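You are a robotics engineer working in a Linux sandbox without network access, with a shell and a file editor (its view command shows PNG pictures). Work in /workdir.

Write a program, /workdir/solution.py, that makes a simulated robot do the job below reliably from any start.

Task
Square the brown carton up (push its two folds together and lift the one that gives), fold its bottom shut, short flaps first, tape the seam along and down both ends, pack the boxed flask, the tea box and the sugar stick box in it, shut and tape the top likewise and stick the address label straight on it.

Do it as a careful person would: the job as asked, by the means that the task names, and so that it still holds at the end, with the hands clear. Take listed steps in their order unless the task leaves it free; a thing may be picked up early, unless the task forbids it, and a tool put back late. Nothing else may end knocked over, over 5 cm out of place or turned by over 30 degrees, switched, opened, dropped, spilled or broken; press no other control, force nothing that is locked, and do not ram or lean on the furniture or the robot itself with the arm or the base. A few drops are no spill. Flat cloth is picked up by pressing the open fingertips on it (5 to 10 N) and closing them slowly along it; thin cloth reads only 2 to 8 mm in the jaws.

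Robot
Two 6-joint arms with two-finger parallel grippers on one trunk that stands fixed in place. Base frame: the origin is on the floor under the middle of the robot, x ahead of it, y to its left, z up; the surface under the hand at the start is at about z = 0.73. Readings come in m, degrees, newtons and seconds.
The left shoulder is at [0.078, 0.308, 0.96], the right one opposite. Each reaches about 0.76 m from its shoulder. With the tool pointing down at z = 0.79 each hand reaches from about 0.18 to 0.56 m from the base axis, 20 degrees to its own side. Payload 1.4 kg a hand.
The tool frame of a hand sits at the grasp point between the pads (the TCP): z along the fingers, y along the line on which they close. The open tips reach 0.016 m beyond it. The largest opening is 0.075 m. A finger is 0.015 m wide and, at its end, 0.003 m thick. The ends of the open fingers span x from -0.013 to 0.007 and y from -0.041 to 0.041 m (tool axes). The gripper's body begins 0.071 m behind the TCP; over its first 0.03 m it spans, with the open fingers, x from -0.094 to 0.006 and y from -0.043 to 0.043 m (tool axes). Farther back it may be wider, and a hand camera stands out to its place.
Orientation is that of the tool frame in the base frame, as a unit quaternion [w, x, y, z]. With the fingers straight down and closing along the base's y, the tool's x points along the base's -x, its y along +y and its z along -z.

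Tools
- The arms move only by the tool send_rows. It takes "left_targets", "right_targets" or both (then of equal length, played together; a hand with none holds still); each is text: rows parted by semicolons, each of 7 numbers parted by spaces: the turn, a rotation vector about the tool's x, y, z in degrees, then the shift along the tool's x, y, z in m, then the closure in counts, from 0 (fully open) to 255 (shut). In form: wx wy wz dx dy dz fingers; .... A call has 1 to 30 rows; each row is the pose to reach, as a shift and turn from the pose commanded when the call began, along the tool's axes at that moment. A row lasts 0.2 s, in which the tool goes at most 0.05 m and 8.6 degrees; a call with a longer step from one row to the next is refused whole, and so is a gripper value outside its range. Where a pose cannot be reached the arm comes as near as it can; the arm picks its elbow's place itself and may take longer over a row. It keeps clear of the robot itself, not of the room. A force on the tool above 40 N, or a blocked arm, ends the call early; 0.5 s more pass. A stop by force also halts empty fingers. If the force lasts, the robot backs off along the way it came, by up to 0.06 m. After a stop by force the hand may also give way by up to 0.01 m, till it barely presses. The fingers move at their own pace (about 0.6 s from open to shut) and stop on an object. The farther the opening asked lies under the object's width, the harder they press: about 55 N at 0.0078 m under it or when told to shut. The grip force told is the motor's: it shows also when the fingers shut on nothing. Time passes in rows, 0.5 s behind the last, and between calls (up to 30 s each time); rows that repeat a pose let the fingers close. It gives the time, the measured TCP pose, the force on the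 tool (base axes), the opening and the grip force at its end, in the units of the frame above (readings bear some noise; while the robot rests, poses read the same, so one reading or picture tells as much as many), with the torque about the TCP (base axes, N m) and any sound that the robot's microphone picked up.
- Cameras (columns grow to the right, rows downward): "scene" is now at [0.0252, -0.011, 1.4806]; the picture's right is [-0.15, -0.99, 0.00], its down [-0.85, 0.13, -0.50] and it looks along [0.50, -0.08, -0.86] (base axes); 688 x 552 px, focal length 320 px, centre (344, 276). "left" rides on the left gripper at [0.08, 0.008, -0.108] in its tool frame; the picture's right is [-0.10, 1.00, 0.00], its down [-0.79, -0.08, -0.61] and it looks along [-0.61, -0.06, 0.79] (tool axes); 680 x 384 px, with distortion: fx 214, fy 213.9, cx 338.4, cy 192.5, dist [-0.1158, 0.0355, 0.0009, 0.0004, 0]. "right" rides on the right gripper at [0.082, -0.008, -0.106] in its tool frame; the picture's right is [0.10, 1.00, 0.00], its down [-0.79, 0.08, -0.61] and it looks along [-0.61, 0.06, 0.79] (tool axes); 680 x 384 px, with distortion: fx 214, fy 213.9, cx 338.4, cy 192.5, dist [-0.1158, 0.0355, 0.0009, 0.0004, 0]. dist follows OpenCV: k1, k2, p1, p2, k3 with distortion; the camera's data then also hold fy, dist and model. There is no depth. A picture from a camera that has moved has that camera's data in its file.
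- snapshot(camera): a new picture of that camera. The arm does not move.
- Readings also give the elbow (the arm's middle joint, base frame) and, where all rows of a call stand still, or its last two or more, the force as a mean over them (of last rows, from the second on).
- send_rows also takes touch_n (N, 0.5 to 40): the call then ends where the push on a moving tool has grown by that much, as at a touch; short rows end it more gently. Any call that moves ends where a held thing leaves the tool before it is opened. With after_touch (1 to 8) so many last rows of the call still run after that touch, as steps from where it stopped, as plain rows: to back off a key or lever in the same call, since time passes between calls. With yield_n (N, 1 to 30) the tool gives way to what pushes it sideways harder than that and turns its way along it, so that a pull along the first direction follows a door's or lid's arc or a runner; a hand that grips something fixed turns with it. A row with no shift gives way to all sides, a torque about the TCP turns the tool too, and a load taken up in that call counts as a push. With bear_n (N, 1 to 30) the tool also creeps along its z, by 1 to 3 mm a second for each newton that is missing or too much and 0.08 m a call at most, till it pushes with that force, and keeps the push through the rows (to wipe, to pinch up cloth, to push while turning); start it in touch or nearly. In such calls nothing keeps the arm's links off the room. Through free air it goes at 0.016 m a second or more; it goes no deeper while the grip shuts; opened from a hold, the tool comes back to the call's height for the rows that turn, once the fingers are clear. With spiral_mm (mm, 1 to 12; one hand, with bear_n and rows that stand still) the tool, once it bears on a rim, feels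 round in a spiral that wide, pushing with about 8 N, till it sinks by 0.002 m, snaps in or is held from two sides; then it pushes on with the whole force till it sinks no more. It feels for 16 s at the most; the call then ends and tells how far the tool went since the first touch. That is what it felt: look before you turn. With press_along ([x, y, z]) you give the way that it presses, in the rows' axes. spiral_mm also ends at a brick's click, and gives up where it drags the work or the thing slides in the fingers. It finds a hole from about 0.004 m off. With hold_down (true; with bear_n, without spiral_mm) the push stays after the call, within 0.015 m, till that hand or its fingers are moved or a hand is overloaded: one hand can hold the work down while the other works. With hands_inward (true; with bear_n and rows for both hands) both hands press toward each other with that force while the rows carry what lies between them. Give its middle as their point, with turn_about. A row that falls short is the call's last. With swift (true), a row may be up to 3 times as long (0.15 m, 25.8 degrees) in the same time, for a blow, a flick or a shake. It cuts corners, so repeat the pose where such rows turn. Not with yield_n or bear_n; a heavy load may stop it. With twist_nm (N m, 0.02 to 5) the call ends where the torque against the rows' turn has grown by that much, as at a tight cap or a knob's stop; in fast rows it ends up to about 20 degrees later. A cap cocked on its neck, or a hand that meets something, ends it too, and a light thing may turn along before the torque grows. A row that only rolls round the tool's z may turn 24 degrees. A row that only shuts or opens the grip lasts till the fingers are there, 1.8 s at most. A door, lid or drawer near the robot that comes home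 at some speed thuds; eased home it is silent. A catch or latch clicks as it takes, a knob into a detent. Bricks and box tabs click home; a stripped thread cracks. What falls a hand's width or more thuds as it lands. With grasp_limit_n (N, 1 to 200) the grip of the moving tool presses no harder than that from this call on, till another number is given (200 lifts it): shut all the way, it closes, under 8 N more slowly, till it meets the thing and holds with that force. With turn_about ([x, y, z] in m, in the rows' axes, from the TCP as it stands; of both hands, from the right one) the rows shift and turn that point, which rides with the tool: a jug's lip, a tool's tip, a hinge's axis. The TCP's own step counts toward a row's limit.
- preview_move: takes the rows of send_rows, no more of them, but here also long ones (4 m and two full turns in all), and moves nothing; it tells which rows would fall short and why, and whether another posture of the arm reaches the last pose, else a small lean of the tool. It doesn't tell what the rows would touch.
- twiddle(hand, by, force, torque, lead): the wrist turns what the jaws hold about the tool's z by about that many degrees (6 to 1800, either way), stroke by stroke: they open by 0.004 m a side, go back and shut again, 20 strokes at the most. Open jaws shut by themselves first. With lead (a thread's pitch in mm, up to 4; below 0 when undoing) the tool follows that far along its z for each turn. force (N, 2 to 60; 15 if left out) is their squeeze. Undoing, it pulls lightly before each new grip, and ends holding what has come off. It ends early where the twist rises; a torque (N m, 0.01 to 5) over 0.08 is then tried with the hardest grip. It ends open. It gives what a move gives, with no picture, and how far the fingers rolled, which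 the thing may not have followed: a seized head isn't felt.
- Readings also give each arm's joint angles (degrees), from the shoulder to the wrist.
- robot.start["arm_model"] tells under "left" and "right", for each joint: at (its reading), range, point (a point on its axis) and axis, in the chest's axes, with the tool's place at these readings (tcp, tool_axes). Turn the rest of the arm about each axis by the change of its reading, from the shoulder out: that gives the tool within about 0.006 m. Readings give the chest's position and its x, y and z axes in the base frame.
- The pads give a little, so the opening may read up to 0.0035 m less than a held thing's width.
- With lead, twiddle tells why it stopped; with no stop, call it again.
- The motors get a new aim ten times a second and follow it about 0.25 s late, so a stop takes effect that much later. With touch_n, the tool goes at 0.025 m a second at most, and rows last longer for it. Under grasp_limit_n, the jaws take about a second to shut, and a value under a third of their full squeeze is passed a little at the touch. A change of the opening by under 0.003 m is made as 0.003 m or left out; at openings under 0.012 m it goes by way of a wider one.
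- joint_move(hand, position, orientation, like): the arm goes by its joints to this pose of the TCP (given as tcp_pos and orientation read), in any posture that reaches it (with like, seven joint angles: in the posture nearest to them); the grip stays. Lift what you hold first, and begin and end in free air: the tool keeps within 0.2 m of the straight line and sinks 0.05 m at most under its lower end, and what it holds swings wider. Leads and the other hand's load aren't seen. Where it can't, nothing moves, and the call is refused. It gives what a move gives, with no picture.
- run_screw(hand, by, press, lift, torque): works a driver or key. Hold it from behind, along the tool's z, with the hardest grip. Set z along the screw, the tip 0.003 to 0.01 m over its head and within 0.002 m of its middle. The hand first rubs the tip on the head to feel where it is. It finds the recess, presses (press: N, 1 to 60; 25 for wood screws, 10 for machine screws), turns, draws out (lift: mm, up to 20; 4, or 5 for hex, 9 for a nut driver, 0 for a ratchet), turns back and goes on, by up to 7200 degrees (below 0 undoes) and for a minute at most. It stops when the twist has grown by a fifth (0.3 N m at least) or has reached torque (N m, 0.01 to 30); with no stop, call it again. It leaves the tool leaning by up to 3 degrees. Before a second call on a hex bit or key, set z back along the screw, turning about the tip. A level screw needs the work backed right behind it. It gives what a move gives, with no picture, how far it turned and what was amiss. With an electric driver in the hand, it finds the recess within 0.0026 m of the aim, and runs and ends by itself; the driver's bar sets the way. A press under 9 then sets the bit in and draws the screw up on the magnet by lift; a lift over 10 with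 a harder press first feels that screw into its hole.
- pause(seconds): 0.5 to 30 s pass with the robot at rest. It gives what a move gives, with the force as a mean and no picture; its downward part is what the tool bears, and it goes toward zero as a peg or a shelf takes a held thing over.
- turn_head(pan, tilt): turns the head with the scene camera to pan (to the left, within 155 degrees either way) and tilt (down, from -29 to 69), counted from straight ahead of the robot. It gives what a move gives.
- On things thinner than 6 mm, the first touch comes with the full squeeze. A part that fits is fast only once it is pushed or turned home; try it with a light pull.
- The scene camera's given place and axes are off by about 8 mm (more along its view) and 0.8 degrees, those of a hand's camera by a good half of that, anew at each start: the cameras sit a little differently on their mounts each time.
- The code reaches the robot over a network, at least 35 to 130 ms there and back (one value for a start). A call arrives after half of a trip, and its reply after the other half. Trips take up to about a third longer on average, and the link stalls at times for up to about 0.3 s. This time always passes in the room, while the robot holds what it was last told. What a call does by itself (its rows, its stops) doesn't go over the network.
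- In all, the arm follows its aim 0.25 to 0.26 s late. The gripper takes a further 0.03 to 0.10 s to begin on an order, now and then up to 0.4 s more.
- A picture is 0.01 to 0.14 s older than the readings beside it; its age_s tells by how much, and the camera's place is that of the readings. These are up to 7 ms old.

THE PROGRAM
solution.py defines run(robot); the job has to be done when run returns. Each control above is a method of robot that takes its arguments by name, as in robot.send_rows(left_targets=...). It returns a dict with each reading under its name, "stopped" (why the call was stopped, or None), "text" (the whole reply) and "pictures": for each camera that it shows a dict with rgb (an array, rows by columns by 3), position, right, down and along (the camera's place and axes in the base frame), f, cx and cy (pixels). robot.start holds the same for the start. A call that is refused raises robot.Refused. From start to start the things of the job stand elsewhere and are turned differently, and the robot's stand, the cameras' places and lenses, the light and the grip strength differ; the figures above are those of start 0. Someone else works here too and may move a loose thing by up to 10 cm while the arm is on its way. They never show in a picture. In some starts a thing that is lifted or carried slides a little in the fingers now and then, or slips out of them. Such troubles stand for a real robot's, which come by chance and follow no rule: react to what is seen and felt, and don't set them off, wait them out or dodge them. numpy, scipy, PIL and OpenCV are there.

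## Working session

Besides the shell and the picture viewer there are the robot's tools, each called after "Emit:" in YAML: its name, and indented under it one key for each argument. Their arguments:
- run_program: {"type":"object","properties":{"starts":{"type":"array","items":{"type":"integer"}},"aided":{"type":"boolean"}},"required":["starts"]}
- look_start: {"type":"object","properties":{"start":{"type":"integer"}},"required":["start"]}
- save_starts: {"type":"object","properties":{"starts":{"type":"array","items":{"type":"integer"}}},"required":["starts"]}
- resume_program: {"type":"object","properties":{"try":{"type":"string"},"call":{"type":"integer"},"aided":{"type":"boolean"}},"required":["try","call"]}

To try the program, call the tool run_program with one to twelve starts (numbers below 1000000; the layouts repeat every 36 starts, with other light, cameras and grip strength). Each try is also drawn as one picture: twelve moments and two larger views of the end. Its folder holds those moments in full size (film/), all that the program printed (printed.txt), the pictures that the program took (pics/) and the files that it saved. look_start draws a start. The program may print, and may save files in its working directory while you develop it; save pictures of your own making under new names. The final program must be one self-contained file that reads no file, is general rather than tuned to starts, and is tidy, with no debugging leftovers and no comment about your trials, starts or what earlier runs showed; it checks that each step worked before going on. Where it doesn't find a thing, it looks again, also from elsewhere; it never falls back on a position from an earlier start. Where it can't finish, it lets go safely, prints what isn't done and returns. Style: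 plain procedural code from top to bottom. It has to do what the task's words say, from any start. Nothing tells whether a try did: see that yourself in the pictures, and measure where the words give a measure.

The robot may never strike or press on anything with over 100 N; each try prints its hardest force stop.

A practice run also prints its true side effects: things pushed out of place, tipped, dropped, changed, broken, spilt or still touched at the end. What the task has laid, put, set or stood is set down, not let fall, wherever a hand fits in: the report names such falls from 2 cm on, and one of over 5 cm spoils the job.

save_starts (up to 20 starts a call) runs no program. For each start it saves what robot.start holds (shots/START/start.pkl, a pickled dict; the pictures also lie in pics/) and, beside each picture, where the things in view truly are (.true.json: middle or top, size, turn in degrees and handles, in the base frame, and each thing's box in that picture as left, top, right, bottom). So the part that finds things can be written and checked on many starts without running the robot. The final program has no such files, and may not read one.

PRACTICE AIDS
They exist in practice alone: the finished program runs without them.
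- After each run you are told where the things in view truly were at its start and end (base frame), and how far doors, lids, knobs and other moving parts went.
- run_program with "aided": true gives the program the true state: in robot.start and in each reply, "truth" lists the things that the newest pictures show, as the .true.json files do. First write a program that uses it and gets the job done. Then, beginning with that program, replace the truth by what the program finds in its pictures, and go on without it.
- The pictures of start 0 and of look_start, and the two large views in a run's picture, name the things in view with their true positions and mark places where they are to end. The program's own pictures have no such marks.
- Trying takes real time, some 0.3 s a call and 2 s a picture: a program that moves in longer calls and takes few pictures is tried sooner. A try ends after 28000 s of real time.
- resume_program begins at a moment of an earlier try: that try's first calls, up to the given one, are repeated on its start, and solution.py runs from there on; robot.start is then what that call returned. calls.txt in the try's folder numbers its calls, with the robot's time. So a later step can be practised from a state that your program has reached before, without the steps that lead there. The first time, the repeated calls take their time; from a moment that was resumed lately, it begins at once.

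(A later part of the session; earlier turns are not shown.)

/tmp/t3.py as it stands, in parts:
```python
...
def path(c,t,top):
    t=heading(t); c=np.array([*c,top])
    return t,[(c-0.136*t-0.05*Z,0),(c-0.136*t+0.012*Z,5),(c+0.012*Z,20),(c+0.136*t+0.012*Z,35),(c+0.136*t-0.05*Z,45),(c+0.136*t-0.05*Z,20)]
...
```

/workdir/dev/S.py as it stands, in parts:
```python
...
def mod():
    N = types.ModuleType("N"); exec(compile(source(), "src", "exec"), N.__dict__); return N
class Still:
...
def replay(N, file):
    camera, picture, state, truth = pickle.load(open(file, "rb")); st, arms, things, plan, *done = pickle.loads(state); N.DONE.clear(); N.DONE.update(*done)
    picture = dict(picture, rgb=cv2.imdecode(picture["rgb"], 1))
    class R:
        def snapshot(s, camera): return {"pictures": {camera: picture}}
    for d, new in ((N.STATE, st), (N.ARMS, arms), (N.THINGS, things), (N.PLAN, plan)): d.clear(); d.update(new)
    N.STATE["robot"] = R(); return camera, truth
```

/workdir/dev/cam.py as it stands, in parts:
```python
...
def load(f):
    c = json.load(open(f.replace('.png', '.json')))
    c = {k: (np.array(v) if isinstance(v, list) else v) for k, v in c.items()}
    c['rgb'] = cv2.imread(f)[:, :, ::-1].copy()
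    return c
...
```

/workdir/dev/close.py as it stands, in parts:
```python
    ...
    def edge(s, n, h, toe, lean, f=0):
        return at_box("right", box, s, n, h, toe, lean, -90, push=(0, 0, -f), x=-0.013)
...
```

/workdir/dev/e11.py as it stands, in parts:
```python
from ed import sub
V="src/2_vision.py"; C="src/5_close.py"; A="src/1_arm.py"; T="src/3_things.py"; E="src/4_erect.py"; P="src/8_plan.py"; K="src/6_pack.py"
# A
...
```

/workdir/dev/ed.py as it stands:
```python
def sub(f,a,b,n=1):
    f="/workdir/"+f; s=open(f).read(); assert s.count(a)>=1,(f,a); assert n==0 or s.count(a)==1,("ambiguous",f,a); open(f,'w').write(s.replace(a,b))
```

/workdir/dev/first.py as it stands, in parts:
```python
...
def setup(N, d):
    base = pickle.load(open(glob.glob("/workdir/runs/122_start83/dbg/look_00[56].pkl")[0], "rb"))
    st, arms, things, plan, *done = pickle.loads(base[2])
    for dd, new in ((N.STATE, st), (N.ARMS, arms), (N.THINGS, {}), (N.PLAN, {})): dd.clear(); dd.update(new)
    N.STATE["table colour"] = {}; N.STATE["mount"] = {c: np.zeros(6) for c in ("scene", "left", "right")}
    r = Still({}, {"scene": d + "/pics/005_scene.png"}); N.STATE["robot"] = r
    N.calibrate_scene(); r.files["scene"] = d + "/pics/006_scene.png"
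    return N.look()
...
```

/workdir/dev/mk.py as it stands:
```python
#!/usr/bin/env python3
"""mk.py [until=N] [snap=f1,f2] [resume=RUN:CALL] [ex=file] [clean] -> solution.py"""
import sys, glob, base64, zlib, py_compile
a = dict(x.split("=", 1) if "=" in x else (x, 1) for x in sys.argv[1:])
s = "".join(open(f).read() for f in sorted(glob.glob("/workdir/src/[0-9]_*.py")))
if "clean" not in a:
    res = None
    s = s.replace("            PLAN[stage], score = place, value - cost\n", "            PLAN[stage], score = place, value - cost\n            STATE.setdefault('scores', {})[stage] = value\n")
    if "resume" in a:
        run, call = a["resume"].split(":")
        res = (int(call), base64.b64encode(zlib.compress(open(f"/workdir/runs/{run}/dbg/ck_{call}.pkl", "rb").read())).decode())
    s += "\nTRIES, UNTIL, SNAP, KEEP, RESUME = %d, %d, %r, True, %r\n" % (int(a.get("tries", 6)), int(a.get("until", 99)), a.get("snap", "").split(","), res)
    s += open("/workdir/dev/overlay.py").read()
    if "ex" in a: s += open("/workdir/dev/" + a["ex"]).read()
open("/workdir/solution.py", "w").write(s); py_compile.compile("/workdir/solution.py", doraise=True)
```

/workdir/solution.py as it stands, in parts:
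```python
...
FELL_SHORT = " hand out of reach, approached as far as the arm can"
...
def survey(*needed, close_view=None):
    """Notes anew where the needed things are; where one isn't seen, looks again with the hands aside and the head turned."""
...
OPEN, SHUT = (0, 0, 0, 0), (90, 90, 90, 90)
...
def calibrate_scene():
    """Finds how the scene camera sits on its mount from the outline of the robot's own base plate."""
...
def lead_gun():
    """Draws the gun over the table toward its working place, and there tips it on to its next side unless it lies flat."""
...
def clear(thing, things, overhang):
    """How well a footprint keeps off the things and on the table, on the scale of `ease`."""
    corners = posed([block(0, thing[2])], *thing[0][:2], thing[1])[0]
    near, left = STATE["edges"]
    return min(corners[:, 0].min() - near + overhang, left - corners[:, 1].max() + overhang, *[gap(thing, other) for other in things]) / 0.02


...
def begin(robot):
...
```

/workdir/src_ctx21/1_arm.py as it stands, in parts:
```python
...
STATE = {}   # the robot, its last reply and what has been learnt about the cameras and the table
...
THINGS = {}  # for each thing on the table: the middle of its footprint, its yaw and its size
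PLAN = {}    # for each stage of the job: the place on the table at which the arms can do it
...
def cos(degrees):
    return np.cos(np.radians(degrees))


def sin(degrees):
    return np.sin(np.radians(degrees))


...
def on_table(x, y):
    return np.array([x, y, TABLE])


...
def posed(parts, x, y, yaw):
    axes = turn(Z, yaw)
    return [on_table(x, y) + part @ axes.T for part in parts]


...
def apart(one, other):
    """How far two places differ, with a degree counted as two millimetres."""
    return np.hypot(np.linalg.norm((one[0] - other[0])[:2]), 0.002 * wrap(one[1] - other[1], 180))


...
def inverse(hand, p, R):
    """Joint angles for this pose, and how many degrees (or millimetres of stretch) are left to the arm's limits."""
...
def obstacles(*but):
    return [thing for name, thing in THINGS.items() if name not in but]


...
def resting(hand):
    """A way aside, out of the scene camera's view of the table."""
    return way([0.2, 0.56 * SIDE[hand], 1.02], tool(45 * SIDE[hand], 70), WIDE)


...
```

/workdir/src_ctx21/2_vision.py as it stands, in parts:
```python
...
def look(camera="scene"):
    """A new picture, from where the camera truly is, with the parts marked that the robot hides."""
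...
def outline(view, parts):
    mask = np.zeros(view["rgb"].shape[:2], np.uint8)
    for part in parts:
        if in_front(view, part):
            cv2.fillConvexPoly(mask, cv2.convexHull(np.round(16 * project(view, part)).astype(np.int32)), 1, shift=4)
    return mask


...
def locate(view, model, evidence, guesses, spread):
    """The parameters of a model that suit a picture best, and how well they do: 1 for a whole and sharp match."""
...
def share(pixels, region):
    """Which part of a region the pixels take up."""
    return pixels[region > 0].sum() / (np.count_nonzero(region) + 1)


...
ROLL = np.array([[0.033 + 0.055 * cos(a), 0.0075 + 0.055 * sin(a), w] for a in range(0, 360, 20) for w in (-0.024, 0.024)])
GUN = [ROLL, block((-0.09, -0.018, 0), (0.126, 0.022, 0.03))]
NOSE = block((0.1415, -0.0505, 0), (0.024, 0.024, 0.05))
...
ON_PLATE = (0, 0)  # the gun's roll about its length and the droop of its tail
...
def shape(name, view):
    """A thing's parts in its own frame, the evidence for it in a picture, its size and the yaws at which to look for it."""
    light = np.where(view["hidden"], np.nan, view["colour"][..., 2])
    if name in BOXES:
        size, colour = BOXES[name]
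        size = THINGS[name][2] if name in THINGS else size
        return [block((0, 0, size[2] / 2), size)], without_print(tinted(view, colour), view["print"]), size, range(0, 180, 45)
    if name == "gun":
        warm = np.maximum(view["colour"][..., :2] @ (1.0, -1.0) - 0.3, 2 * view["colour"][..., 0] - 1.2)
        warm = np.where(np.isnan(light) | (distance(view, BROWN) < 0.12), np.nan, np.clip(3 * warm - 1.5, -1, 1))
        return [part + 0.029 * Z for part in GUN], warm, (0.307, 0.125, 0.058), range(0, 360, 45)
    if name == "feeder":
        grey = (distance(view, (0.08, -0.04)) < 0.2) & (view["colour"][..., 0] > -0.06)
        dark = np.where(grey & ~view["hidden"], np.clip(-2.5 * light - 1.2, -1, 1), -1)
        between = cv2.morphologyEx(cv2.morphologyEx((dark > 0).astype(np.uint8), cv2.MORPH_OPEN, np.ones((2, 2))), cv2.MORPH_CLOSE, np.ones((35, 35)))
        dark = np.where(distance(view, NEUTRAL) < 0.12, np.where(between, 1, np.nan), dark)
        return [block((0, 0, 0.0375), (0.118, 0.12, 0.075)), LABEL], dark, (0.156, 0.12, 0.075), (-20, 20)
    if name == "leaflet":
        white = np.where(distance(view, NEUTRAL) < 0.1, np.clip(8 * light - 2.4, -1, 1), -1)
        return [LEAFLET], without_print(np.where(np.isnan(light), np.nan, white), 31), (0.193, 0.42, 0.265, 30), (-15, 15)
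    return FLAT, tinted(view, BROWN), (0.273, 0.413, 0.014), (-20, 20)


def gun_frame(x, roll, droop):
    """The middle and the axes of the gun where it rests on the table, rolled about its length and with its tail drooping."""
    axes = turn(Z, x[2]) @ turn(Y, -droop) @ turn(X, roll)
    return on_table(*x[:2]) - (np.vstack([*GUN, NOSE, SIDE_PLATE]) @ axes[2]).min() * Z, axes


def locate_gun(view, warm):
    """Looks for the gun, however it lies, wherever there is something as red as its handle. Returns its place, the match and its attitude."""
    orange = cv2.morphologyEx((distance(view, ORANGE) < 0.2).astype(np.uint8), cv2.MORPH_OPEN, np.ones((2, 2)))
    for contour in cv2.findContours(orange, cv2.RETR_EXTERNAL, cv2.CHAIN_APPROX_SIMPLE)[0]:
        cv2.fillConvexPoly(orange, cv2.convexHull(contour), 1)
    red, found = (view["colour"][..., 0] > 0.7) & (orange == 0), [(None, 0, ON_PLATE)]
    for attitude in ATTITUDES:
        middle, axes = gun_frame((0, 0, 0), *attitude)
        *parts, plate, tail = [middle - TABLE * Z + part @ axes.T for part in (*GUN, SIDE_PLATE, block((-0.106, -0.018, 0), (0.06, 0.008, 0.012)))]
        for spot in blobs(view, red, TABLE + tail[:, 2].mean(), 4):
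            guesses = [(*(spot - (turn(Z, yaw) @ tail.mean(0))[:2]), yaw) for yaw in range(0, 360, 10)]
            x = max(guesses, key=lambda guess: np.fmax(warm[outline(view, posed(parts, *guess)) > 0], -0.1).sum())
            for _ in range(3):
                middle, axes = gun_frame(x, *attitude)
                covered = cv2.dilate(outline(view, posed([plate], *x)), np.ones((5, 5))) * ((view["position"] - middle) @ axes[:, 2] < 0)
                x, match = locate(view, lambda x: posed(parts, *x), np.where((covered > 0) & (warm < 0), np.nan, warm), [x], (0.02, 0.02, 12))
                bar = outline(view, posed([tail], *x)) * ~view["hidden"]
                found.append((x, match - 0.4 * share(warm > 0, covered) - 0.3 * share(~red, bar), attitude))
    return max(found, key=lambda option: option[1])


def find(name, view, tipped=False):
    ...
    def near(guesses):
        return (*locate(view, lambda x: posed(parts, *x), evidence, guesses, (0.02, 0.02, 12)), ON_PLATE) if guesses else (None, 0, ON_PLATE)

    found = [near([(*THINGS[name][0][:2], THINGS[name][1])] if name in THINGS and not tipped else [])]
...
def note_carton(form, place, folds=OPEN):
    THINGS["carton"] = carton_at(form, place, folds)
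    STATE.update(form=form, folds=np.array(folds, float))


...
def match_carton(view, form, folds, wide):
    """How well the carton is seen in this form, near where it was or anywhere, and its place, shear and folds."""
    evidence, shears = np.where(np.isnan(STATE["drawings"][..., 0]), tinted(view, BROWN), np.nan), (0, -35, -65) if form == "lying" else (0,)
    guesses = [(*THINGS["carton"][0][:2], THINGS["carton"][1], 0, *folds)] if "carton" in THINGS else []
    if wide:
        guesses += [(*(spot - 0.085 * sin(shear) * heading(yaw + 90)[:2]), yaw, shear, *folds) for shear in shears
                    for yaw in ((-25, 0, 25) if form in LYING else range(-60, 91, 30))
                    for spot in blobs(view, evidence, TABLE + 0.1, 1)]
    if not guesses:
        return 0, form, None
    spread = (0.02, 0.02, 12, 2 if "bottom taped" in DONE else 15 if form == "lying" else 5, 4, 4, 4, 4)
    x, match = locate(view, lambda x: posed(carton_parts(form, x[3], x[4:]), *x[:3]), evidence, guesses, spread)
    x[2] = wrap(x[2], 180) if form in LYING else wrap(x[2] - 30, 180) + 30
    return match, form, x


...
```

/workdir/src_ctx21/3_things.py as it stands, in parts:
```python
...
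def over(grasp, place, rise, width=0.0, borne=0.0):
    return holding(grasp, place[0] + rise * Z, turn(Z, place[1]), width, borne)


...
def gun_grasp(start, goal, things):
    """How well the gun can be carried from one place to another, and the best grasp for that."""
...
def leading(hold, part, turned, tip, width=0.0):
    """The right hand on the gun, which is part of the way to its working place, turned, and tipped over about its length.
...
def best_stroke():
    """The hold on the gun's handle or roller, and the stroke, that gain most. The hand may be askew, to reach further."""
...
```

View /workdir/v/a.png

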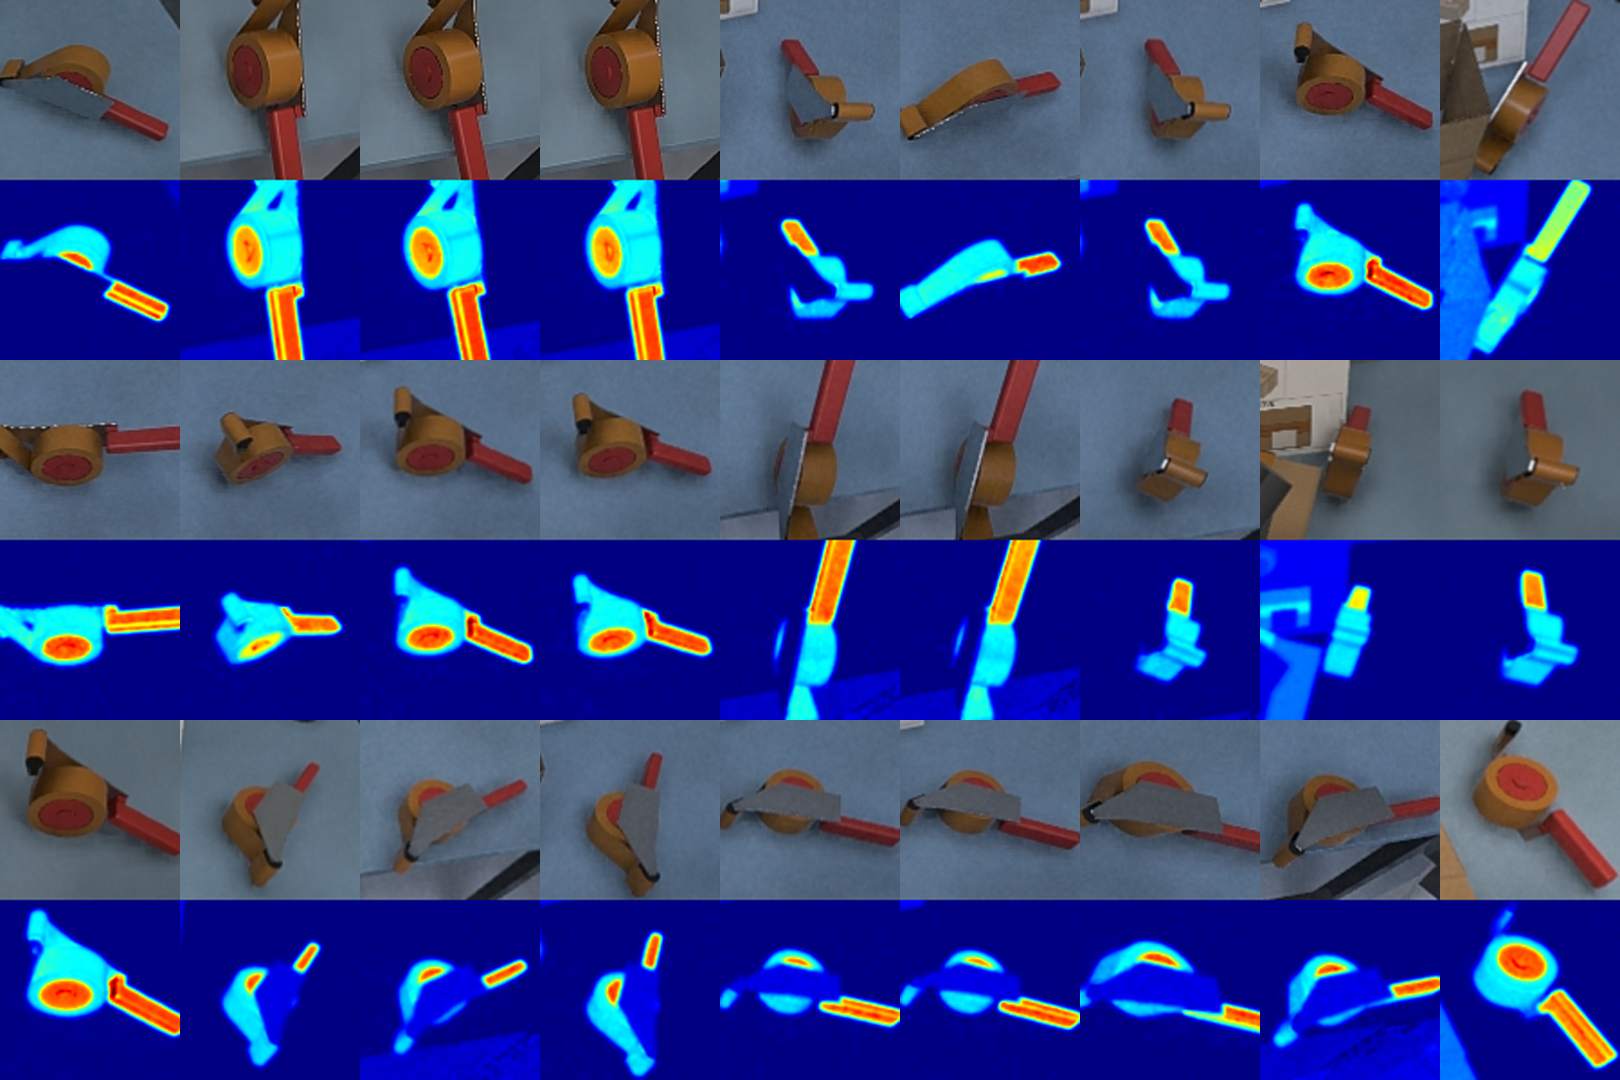

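```bash
cd /workdir && export OMP_NUM_THREADS=1 OPENBLAS_NUM_THREADS=1; python3 - <<'EOF'
import sys; sys.path.insert(0,'dev')
from ed import sub
f="src/2_vision.py"
sub(f,'''GUN = [ROLL, block''','''HUB = np.array([[0.033 + 0.03 * cos(a), 0.0075 + 0.03 * sin(a), 0.024] for a in range(0, 360, 30)])
GUN = [ROLL, block''')
sub(f,'''def locate_gun(view, warm):''','''def hub_missed(view, x, attitude):
    """The part of the roll's hub that doesn't show red where it should. The gun's outline alone is much the same lying and on edge."""
    middle, axes = gun_frame(x, *attitude)
    if (view["position"] - middle) @ axes[:, 2] < 0.25 * np.linalg.norm(view["position"] - middle):
        return 0.0
    return share(view["colour"][..., 0] < 0.75, outline(view, [middle + HUB @ axes.T]) * ~view["hidden"])


def locate_gun(view, warm):''')
sub(f,'''match - 0.4 * share(warm > 0, covered) - 0.3 * share(~red, bar), attitude))''','''match - 0.4 * share(warm > 0, covered) - 0.3 * (share(~red, bar) + hub_missed(view, x, attitude)), attitude))''')
sub(f,'''        return (*locate(view, lambda x: posed(parts, *x), evidence, guesses, (0.02, 0.02, 12)), ON_PLATE) if guesses else (None, 0, ON_PLATE)
''','''        if not guesses:
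            return None, 0, ON_PLATE
        x, match = locate(view, lambda x: posed(parts, *x), evidence, guesses, (0.02, 0.02, 12))
        return x, match - 0.3 * (name == "gun" and hub_missed(view, x, ON_PLATE)), ON_PLATE
''')
sub(f,'''np.clip(8 * light - 2.4, -1, 1), -1)''','''np.clip(12 * (light - min(0.3, np.nanmax(light) - 0.08)), -1, 1), -1)''')
EOF
cd dev; cat > gunset.py <<'EOF'
"""attitude margins on stored gun pictures"""
from S import *
N=mod(); G=pickle.load(open("/tmp/guns.pkl","rb")); A=list(N.ATTITUDES); hub=N.hub_missed
def scores(v):
    out=[]
    for a in A:
        N.ATTITUDES=[a]; out.append(N.locate_gun(v,N.shape("gun",v)[1])[1])
    N.ATTITUDES=A; return np.array(out,float)
flat=[]
for f,t in [(f,t) for f,t in G if t["tilt"]==90]+[(f,t) for f,t in G if t["tilt"]>170][::4]+[(f,t) for f,t in G if t["tilt"]<3][::5]:
    replay(N,f); v=N.look(); N.hub_missed=lambda *a:0; old=scores(v); N.hub_missed=hub; new=scores(v)
    if t["tilt"]<3: flat.append((old[0],old[0]-old[1:].max(),new[0],new[0]-new[1:].max()))
    else: print(f[14:].replace("/dbg/look","")[:-4],t["tilt"],t["centre"][2],old.argmax(),"%.2f"%(np.sort(old)[-1]-np.sort(old)[-2]),"->",new.argmax(),"%.2f"%(np.sort(new)[-1]-np.sort(new)[-2]),np.round(new,2))
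print(len(flat)); print(np.round(np.percentile(flat,(0,5,25,50),axis=0),2))
EOF
time python3 gunset.py; python3 /tmp/a.py | tail -21
```

```text
102_start34_462 90 0.776 1 0.30 -> 1 0.42 [0.26 0.81 0.38 0.27 0.2 ]
106_start6_150 90 0.771 3 0.07 -> 3 0.27 [0.47 0.37 0.33 0.74 0.19]
106_start6_162 90 0.771 3 0.06 -> 3 0.27 [0.5  0.35 0.31 0.77 0.11]
106_start6_166 90 0.772 3 0.09 -> 3 0.29 [0.47 0.42 0.26 0.76 0.17]
107_start3_239 90 0.779 3 0.16 -> 3 0.22 [0.05 0.11 0.35 0.57 0.28]
107_start3_305 90 0.776 1 0.18 -> 1 0.39 [0.   0.72 0.22 0.33 0.01]
108_start3_239 90 0.779 3 0.18 -> 3 0.22 [0.04 0.11 0.36 0.59 0.37]
108_start3_248 90 0.779 3 0.04 -> 3 0.27 [0.48 0.53 0.47 0.8  0.09]
108_start3_324 90 0.817 4 0.12 -> 4 0.12 [0.09 0.49 0.35 0.5  0.62]
108_start3_360 90 0.807 0 0.03 -> 4 0.05 [0.5  0.37 0.31 0.56 0.61]
108_start3_364 90 0.779 3 0.07 -> 3 0.08 [0.27 0.62 0.4  0.7  0.36]
108_start3_374 90 0.779 3 0.08 -> 3 0.25 [0.42 0.53 0.47 0.78 0.11]
108_start3_421 90 0.779 3 0.09 -> 3 0.26 [0.39 0.5  0.47 0.76 0.2 ]
108_start3_477 90 0.817 4 0.36 -> 4 0.36 [0.05 0.44 0.45 0.35 0.81]
108_start3_495 90 0.817 4 0.36 -> 4 0.36 [0.04 0.43 0.46 0.44 0.82]
108_start3_531 90 0.779 3 0.21 -> 3 0.21 [0.   0.53 0.42 0.74 0.29]
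111_start12_320 90 0.779 3 0.07 -> 3 0.07 [0.   0.72 0.34 0.79 0.68]
111_start12_329 90 0.779 3 0.25 -> 3 0.25 [0.   0.46 0.4  0.7  0.21]
111_start12_338 90 0.779 3 0.03 -> 3 0.29 [0.49 0.5  0.43 0.79 0.03]
105_start13_489 176 0.757 2 0.48 -> 2 0.48 [0.   0.25 0.73 0.15 0.  ]
105_start9_423 176 0.757 2 0.57 -> 2 0.58 [0.   0.22 0.8  0.   0.17]
105_start9_466 176 0.757 2 0.49 -> 2 0.49 [0.03 0.33 0.82 0.15 0.  ]
106_start3_276 176 0.757 2 0.28 -> 2 0.28 [0.15 0.45 0.74 0.11 0.1 ]
106_start3_336 176 0.757 2 0.17 -> 2 0.17 [0.14 0.55 0.72 0.11 0.03]
106_start3_427 176 0.757 2 0.19 -> 2 0.19 [0.17 0.53 0.73 0.12 0.06]
107_start3_259 175 0.757 2 0.29 -> 2 0.31 [0.06 0.32 0.63 0.   0.16]
108_start3_333 176 0.757 2 0.41 -> 2 0.44 [0.03 0.24 0.67 0.   0.07]
68
[[0.48 0.   0.48 0.16]
 [0.78 0.02 0.78 0.19]
 [0.79 0.04 0.79 0.21]
 [0.8  0.04 0.8  0.22]]
(array([ 0.65367395, -0.61748645,  0.73      ]), np.float64(-12.805587898578892), (0.307, 0.125, 0.058))
481 near (array([ 0.41351723, -0.49880876, 58.51200296]), np.float64(0.7653187764500825))
    (array([ 0.41403118, -0.49905471, 58.25644757]), np.float64(0.7710928504219654), (0, 0))
    (array([ 0.41106836, -0.48496711, 76.87117165]), np.float64(0.5970931793910671), (90, 6))
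    (array([ 0.42391682, -0.51069318, 72.10135323]), np.float64(0.43068609514968775), (180, 4))
    (array([ 0.40777907, -0.49229027, 73.80028891]), np.float64(0.5821917419836864), (270, 22))
    (array([  0.39005026,  -0.4354876 , -14.97872476]), np.float64(0.18647740698946097), (270, -48))
486 near (array([ 0.41350003, -0.49887534, 58.48285292]), np.float64(0.7683289455206099))
    (array([ 0.41391843, -0.49897797, 58.28241202]), np.float64(0.7717799719680413), (0, 0))
    (array([ 0.41059774, -0.48493061, 76.90537391]), np.float64(0.5961421570372348), (90, 6))
    (array([ 0.4224232 , -0.5101389 , 72.70343624]), np.float64(0.4313504033537884), (180, 4))
    (array([ 0.40685559, -0.48991053, 74.40848219]), np.float64(0.5770426465250812), (270, 22))
    (array([  0.39096374,  -0.43494851, -14.94203297]), np.float64(0.19529266946388552), (270, -48))
495 near (array([ 0.47958658, -0.5612247 , 98.76559935]), np.float64(0.4827098567224847))
    (array([  0.48319938,  -0.49608607, 228.38572178]), np.float64(0.7958526263343514), (0, 0))
    (array([  0.47167541,  -0.48023959, 222.81410879]), np.float64(0.4937041953487523), (90, 6))
    (array([  0.49366994,  -0.50424793, 247.72768887]), np.float64(0.5381440160998113), (180, 4))
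    (array([  0.47223172,  -0.48162638, 226.134792  ]), np.float64(0.45238239106863876), (270, 22))
    (array([  0.4360789 ,  -0.48545297, 288.44493038]), np.float64(0.1974026520097346), (270, -48))
(np.float64(0.29694734753167235), np.float64(0.3487073817639591)) [[ 0.89822281 -0.21359503]
 [ 0.56722564  0.07576396]] (array([ 0.88290253, -0.21316105, -0.20182811]), np.float32(0.81443477))
real	1m54.425s
user	1m54.275s
sys	0m0.603s
```

```bash
cd /workdir; export OMP_NUM_THREADS=1 OPENBLAS_NUM_THREADS=1; sed -n 103,226p src/1_arm.py; cat > /tmp/d.py <<'EOF'
import sys; sys.path.insert(0,'/workdir/dev')
from S import *
N=mod(); f=sorted(glob.glob("/workdir/runs/122_start98/dbg/look_*.pkl"))[-8]; replay(N,f)
N.note_carton("upright",(N.on_table(0.467,-0.225),-29),N.SHUT)
print({k:(np.round(v[0][:2],3),round(v[1])) for k,v in N.THINGS.items()}, N.PLAN["gun"][:2])
N.THINGS["gun"]=(N.on_table(0.483,-0.496),-131.6,(0.307,0.125,0.058)); N.STATE["attitude"]=N.ON_PLATE
goal=(N.on_table(0.62,-0.6),-12)
r,g=N.gun_grasp(N.THINGS["gun"],goal,N.obstacles("gun")); print(r,np.round(g[2],2),N.apart(N.THINGS["gun"],N.PLAN["gun"]))
w=N.over(g,N.THINGS["gun"],0.06,N.WIDE); print("hover",w[0],N.inverse("right",*w[:2]))
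h,s=N.best_stroke(); print(h,s); p,R=N.leading(h,0,0,0,N.WIDE)[:2]; print(N.inverse("right",p-0.05*R[:,2]+0.03*N.Z,R))
print("rest",N.inverse("right",*N.resting("right")[:2]))
EOF
python3 /tmp/d.py
```

```text
LIMITS = np.array([[-148, 173], [-88, 118], [2, 175], [-88, 88], [2, 178], [-118, 118]], float)
SAFE_LIMITS = LIMITS + [[0, 0], [0, 0], [18, 0], [0, 0], [0, 0], [0, 0]]
STIFFNESS = np.array([80.0, 80, 80, 10, 10, 10])
FELL_SHORT = " hand out of reach, approached as far as the arm can"
TIP = np.array([0, 0, 0.016])
WIDE = 0.075
HAND_BALLS = np.array([[-0.003, 0, 0.006, 0.011], [-0.01, 0, -0.018, 0.02], [-0.02, 0, -0.042, 0.03], [-0.058, 0, -0.052, 0.028],
                       [-0.015, 0.025, -0.08, 0.026], [-0.015, -0.025, -0.08, 0.026], [-0.072, 0.025, -0.08, 0.026],
                       [-0.072, -0.025, -0.08, 0.026], [-0.044, 0, -0.12, 0.038], [-0.044, 0, -0.165, 0.04],
                       [0.08, 0, -0.108, 0.022], [0.035, 0, -0.11, 0.015]])
TRUNK = [(on_table(0.04, 0), 0, (0.256, 0.86, 0.14)), (on_table(0, 0), 0, (0.14, 0.14, 0.8)),
         (on_table(0.06, 0.3), 0, (0.1, 0.1, 0.28)), (on_table(0.06, -0.3), 0, (0.1, 0.1, 0.28))]


def root(hand):
    return np.array([0.06, 0.3 * SIDE[hand], 0.96]) + ARMS[hand]["shift"]


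def forward(hand, q):
    """Shoulder, elbow, wrist, wrist centre and TCP at these joint angles, and the tool's axes."""
    s, q = -SIDE[hand], np.transpose(q)
    r1 = turn(Z, s * q[0])
    r2 = r1 @ turn(Y, q[1])
    r3 = r2 @ turn(Y, q[2] - 90)
    r4 = r3 @ turn(Y, q[3] - 90)
    r6 = r4 @ turn(X, -s * (q[4] - 90)) @ turn(Z, -s * q[5])
    links = [r1 @ [0.02, 0, 0], r2 @ [0, 0, 0.264], r3 @ [0.245, 0, 0.06], r4 @ [0, 0, -0.074], r6 @ [-0.044, 0, -0.1663]]
    return root(hand) + np.cumsum(links, axis=0), r6 @ np.diag([-1.0, 1, -1])


def inverse(hand, p, R):
    """Joint angles for this pose, and how many degrees (or millimetres of stretch) are left to the arm's limits."""
    s = -SIDE[hand]
    wrist = p - R @ [0.044, 0, 0.1663] - root(hand)
    yaw = np.degrees(np.arctan2(wrist[1], wrist[0]))
    local = turn(Z, -yaw) @ R @ np.diag([-1.0, 1, -1])
    pitch = wrap(np.degrees(np.arctan2(local[2, 2], -local[0, 2])) - 90) + 90
    side = np.degrees(np.arcsin(np.clip(-local[1, 2], -1, 1)))
    a = np.hypot(wrist[0], wrist[1]) - 0.02 - 0.074 * cos(pitch)
    b = wrist[2] + 0.074 * sin(pitch)
    upper, lower = 0.264, np.hypot(0.245, 0.06)
    d = min(np.hypot(a, b), 0.997 * (upper + lower))
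    q2 = 90 - np.degrees(np.arctan2(b, a) + np.arccos(np.clip((upper ** 2 + d ** 2 - lower ** 2) / (2 * upper * d), -1, 1)))
    q3 = np.degrees(np.arccos(np.clip((d ** 2 - upper ** 2 - lower ** 2) / (2 * upper * lower), -1, 1)) + np.arctan2(0.06, 0.245))
    roll = (turn(Y, pitch - 90) @ turn(X, side)).T @ local
    q = np.array([s * yaw, q2, q3, pitch - q2 - q3 + 90, 90 - s * side, -s * np.degrees(np.arctan2(roll[1, 0], roll[0, 0]))])
    return q, min(spare(hand, q), (upper + lower - np.hypot(a, b)) * 1000)


def spare(hand, q):
    read = q - ARMS[hand]["offset"]
    return min((read - LIMITS[:, 0]).min(), (LIMITS[:, 1] - read).min())


def wind_up(hand, q, wrench):
    """How far the soft joints give while the hand exerts this force and torque. An arm that gives much more counts as blocked."""
    if not wrench.any():
        return np.zeros(6)
    points, R = forward(hand, q)
    s = -SIDE[hand]
    across = turn(Z, s * q[0]) @ Y
    ahead = turn(Z, s * q[0]) @ turn(Y, q[1] + q[2] + q[3] - 180) @ X
    axes = np.array([s * Z, across, across, across, -s * ahead, s * R[:, 2]])
    levers = points[4] - np.vstack([root(hand), points[[0, 1, 2, 3, 3]]])
    give = np.degrees((np.cross(axes, levers) @ wrench[:3] + axes @ wrench[3:]) / STIFFNESS)
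    return give * 17 / max(np.linalg.norm(give @ axes), 17)


def way(p, R, width=None, push=(0, 0, 0), at=None, twist=(0, 0, 0)):
    """A true pose of the TCP, the opening, and what the hand exerts there: `push` at the point `at`, and `twist`."""
    p, push = np.array(p, float), np.array(push, float)
    return p, R, width, np.r_[push, twist + np.cross(np.zeros(3) if at is None else at - p, push)]


def read_pose(hand):
    w, x, y, z = STATE["last"][hand + "_orientation"]
    return np.array(STATE["last"][hand + "_tcp_pos"]), Rotation.from_quat([x, y, z, w]).as_matrix()


def joints(hand):
    p, R = read_pose(hand)
    return inverse(hand, p + ARMS[hand]["shift"], R)[0] + ARMS[hand]["offset"]


def pose(hand):
    points, R = forward(hand, joints(hand))
    return points[4], R


def point_of(hand, spot):
    p, R = pose(hand)
    return p + R @ spot


def lag(hand):
    """How far the TCP is from where it was sent."""
    return pose(hand)[0] - ARMS[hand]["way"][0]


def skew(hand):
    """By how much the tool is turned from where it was sent."""
    return np.linalg.norm(rotvec(pose(hand)[1] @ ARMS[hand]["way"][1].T))


def opening(hand):
    return STATE["last"][hand + "_opening"]


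def command(hand, p, R, wrench):
    """The pose to send so that the soft arm truly stands at (p, R) while it exerts the wrench."""
    q, margin = inverse(hand, p, R)
    check(margin > -25, "the %s arm doesn't reach" % hand)
    points, axes = forward(hand, np.clip(q - ARMS[hand]["offset"] + ARMS[hand]["trim"] + wind_up(hand, q, wrench), *SAFE_LIMITS.T))
    return points[4] - ARMS[hand]["shift"], axes


def trim(*hands):
    """From now on, aims further by what the joints lag behind."""
    for hand in hands:
        behind = inverse(hand, *ARMS[hand]["way"][:2])[0] - joints(hand)
        ARMS[hand]["trim"] = np.clip(ARMS[hand]["trim"] + behind, -3, 3)


def untrim(*hands):
{'feeder': (array([0.597, 0.22 ]), 9), 'leaflet': (array([ 0.774, -0.261]), 6), 'carton': (array([ 0.467, -0.225]), -29)} (array([ 0.42, -0.5 ,  0.73]), 65)
-0.7379687287571827 [[-0.82  0.    0.57]
 [ 0.    1.    0.  ]
 [-0.57  0.   -0.82]] 0.07132489046609179
hover [ 0.5040638  -0.44516383  0.816     ] (array([-12.56936295,  67.91191019,  38.17772255,  92.67785954,
       120.10011617, 124.11921066]), np.float64(-6.3987246730051055))
((-0.075, -0.018, 0), 0, 90, 0, 0) (1, -163.39999999999998, 0)
(array([-21.36784292,  47.25464965,  69.89139572,  62.85395464,
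        90.        , 110.23215708]), np.float64(7.488328903552315))
rest (array([-63.64199927,  -1.78460781,  96.67413662,  66.08247315,
        83.72341541, -17.58905908]), np.float64(22.528030885624105))
```

```bash
cd /workdir && python3 dev/mk.py clean && python3 - <<'EOF'
s=open("/workdir/solution.py").read()
s+='''

def run(robot):
    begin(robot)
    send = robot.send_rows
    class R:
        Refused = robot.Refused
        def __getattr__(self, k): return getattr(robot, k)
        def send_rows(self, **k):
            r = send(**k); print(np.round(r["right_joint angles"]), np.round(r["right_tcp_pos"], 3), r["stopped"], r.get("right" + FELL_SHORT), len(k["right_targets"].split(";"))); return r
    STATE["robot"] = R()
    STATE["table colour"].clear(); calibrate_scene(); THINGS.clear(); survey("gun", "feeder", "leaflet")
    note_carton("upright", (on_table(0.467, -0.225), -29 - 90 + 0), SHUT)
    print(THINGS["carton"])
    THINGS["carton"] = (on_table(0.467, -0.225), -29, (0.247, 0.177, 0.105))
    PLAN["gun"] = (on_table(0.42, -0.5), 65)
    print(THINGS["gun"], STATE["attitude"], gun_grasp(THINGS["gun"], (on_table(0.65, -0.617), -13), obstacles("gun"))[0], best_stroke())
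    try: lead_gun()
    except Trouble as t: print(t)
'''
open("/workdir/solution.py","w").write(s)
EOF
```

```text
(no output)
```

Emit:
resume_program:
  try: "runs/125_start126"
  call: 466

```text
start 126: the program ran to its end; ended at 888 s after 7 calls; force stops 0; side effects: wp gun is still touched; picture: runs/126_start126/film.png
truly, at the start (base frame, m): brown carton middle [0.487, -0.173, 0.732], turned -73.0 degrees; boxed flask middle [0.385, 0.124, 0.757], turned -87.0 degrees; brown carton inside top [0.444, -0.186, 0.818], turned -73.0 degrees; tea box middle [0.515, 0.17, 0.751], turned 89.0 degrees; sugar stick box middle [0.508, 0.028, 0.747], turned 25.0 degrees; address label middle [0.677, 0.02, 0.805], turned -88.0 degrees; brown carton left bottom flap middle [0.39, -0.166, 0.739], turned to 0.0 degrees (shut 90.0, open 0.0); brown carton front bottom flap middle [0.397, -0.201, 0.732], turned to 0.0 degrees (shut 90.0, open 0.0); brown carton left wall middle [0.476, -0.14, 0.739], turned to 2.0 degrees (shut 90.0, open 0.0); brown carton back bottom flap middle [0.446, -0.363, 0.742], turned to 0.0 degrees (shut 90.0, open 0.0); brown carton back wall middle [0.536, -0.336, 0.742], turned to 178.0 degrees (shut 90.0, open 0.0); brown carton left top flap middle [0.562, -0.114, 0.739], turned to 0.0 degrees (shut 90.0, open 0.0); brown carton front top flap middle [0.576, -0.146, 0.732], turned to 0.0 degrees (shut 90.0, open 0.0); brown carton back top flap middle [0.626, -0.309, 0.742], turned to 0.0 degrees (shut 90.0, open 0.0)
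truly, at the end (base frame, m): brown carton middle [0.467, -0.225, 0.782], turned 151.0 degrees; boxed flask middle [0.55, -0.105, 0.764], turned -29.0 degrees; brown carton inside top [0.509, -0.149, 0.738], turned 151.0 degrees; tea box middle [0.508, -0.143, 0.758], turned 151.0 degrees; sugar stick box middle [0.525, -0.218, 0.755], turned -28.0 degrees; address label middle [0.677, 0.02, 0.805], turned -88.0 degrees; red tape gun middle [0.489, -0.493, 0.761], turned -134.0 degrees; brown carton left wall middle [0.613, -0.205, 0.782], turned to 87.7 degrees (shut 90.0, open 0.0); brown carton front bottom flap middle [0.488, -0.187, 0.732], turned to 90.0 degrees (shut 90.0, open 0.0); brown carton left bottom flap middle [0.574, -0.186, 0.735], turned to 89.7 degrees (shut 90.0, open 0.0); brown carton front top flap middle [0.488, -0.187, 0.833], turned to 90.2 degrees (shut 90.0, open 0.0); brown carton left top flap middle [0.574, -0.186, 0.829], turned to 90.0 degrees (shut 90.0, open 0.0); brown carton back bottom flap middle [0.524, -0.107, 0.732], turned to 90.0 degrees (shut 90.0, open 0.0); brown carton back top flap middle [0.524, -0.107, 0.833], turned to 90.2 degrees (shut 90.0, open 0.0); brown carton right top flap middle [0.437, -0.108, 0.829], turned to 90.0 degrees (shut 90.0, open 0.0); brown carton right wall middle [0.399, -0.089, 0.782], turned to 87.7 degrees (shut 90.0, open 0.0)
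truly, parts that move: brown carton left bottom flap turns from 90 (shut) to 0 (open) degrees: 0 at the start, -0.2 to 109 on the way, 89.7 at the end; brown carton front bottom flap turns from 90 (shut) to 0 (open) degrees: 0 at the start, -1.5 to 90.3 on the way, 90 at the end; brown carton left wall turns from 90 (shut) to 0 (open) degrees: 2 at the start, 2 to 104.8 on the way, 87.7 at the end; brown carton back bottom flap turns from 90 (shut) to 0 (open) degrees: 0 at the start, -8.4 to 90.3 on the way, 90 at the end; brown carton back wall turns from 90 (shut) to 0 (open) degrees: 178 at the start, 75.2 to 178 on the way, 92.3 at the end; brown carton left top flap turns from 90 (shut) to 0 (open) degrees: 0 at the start, -3.4 to 114.5 on the way, 90 at the end; brown carton front top flap turns from 90 (shut) to 0 (open) degrees: 0 at the start, -3.9 to 90.3 on the way, 90.2 at the end; brown carton back top flap turns from 90 (shut) to 0 (open) degrees: 0 at the start, -1.4 to 90.3 on the way, 90.2 at the end
(array([ 0.467, -0.225,  0.73 ]), -119, (0.177, 0.247, np.float64(0.109)))
(array([ 0.48503098, -0.49623776,  0.73      ]), np.float64(-130.54877608908373), (0.307, 0.125, 0.058)) (0, 0) -0.8151239330525655 (((-0.075, -0.018, 0), 0, 90, 0, 0), (1, np.float64(-164.45122391091627), 0))
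[-21.  48.   0.  68.  64.  90. 110.] [ 0.52  -0.429  0.843] None None 13
[-21.  50.   0.  72.  57.  90. 110.] [ 0.523 -0.43   0.805] None None 3
[-21.  54.   0.  76.  49.  90. 110.] [ 0.519 -0.428  0.76 ] None None 4
[-20.  54.   0.  77.  49.  90. 110.] [ 0.518 -0.428  0.758] None None 2
the right arm doesn't reach
```

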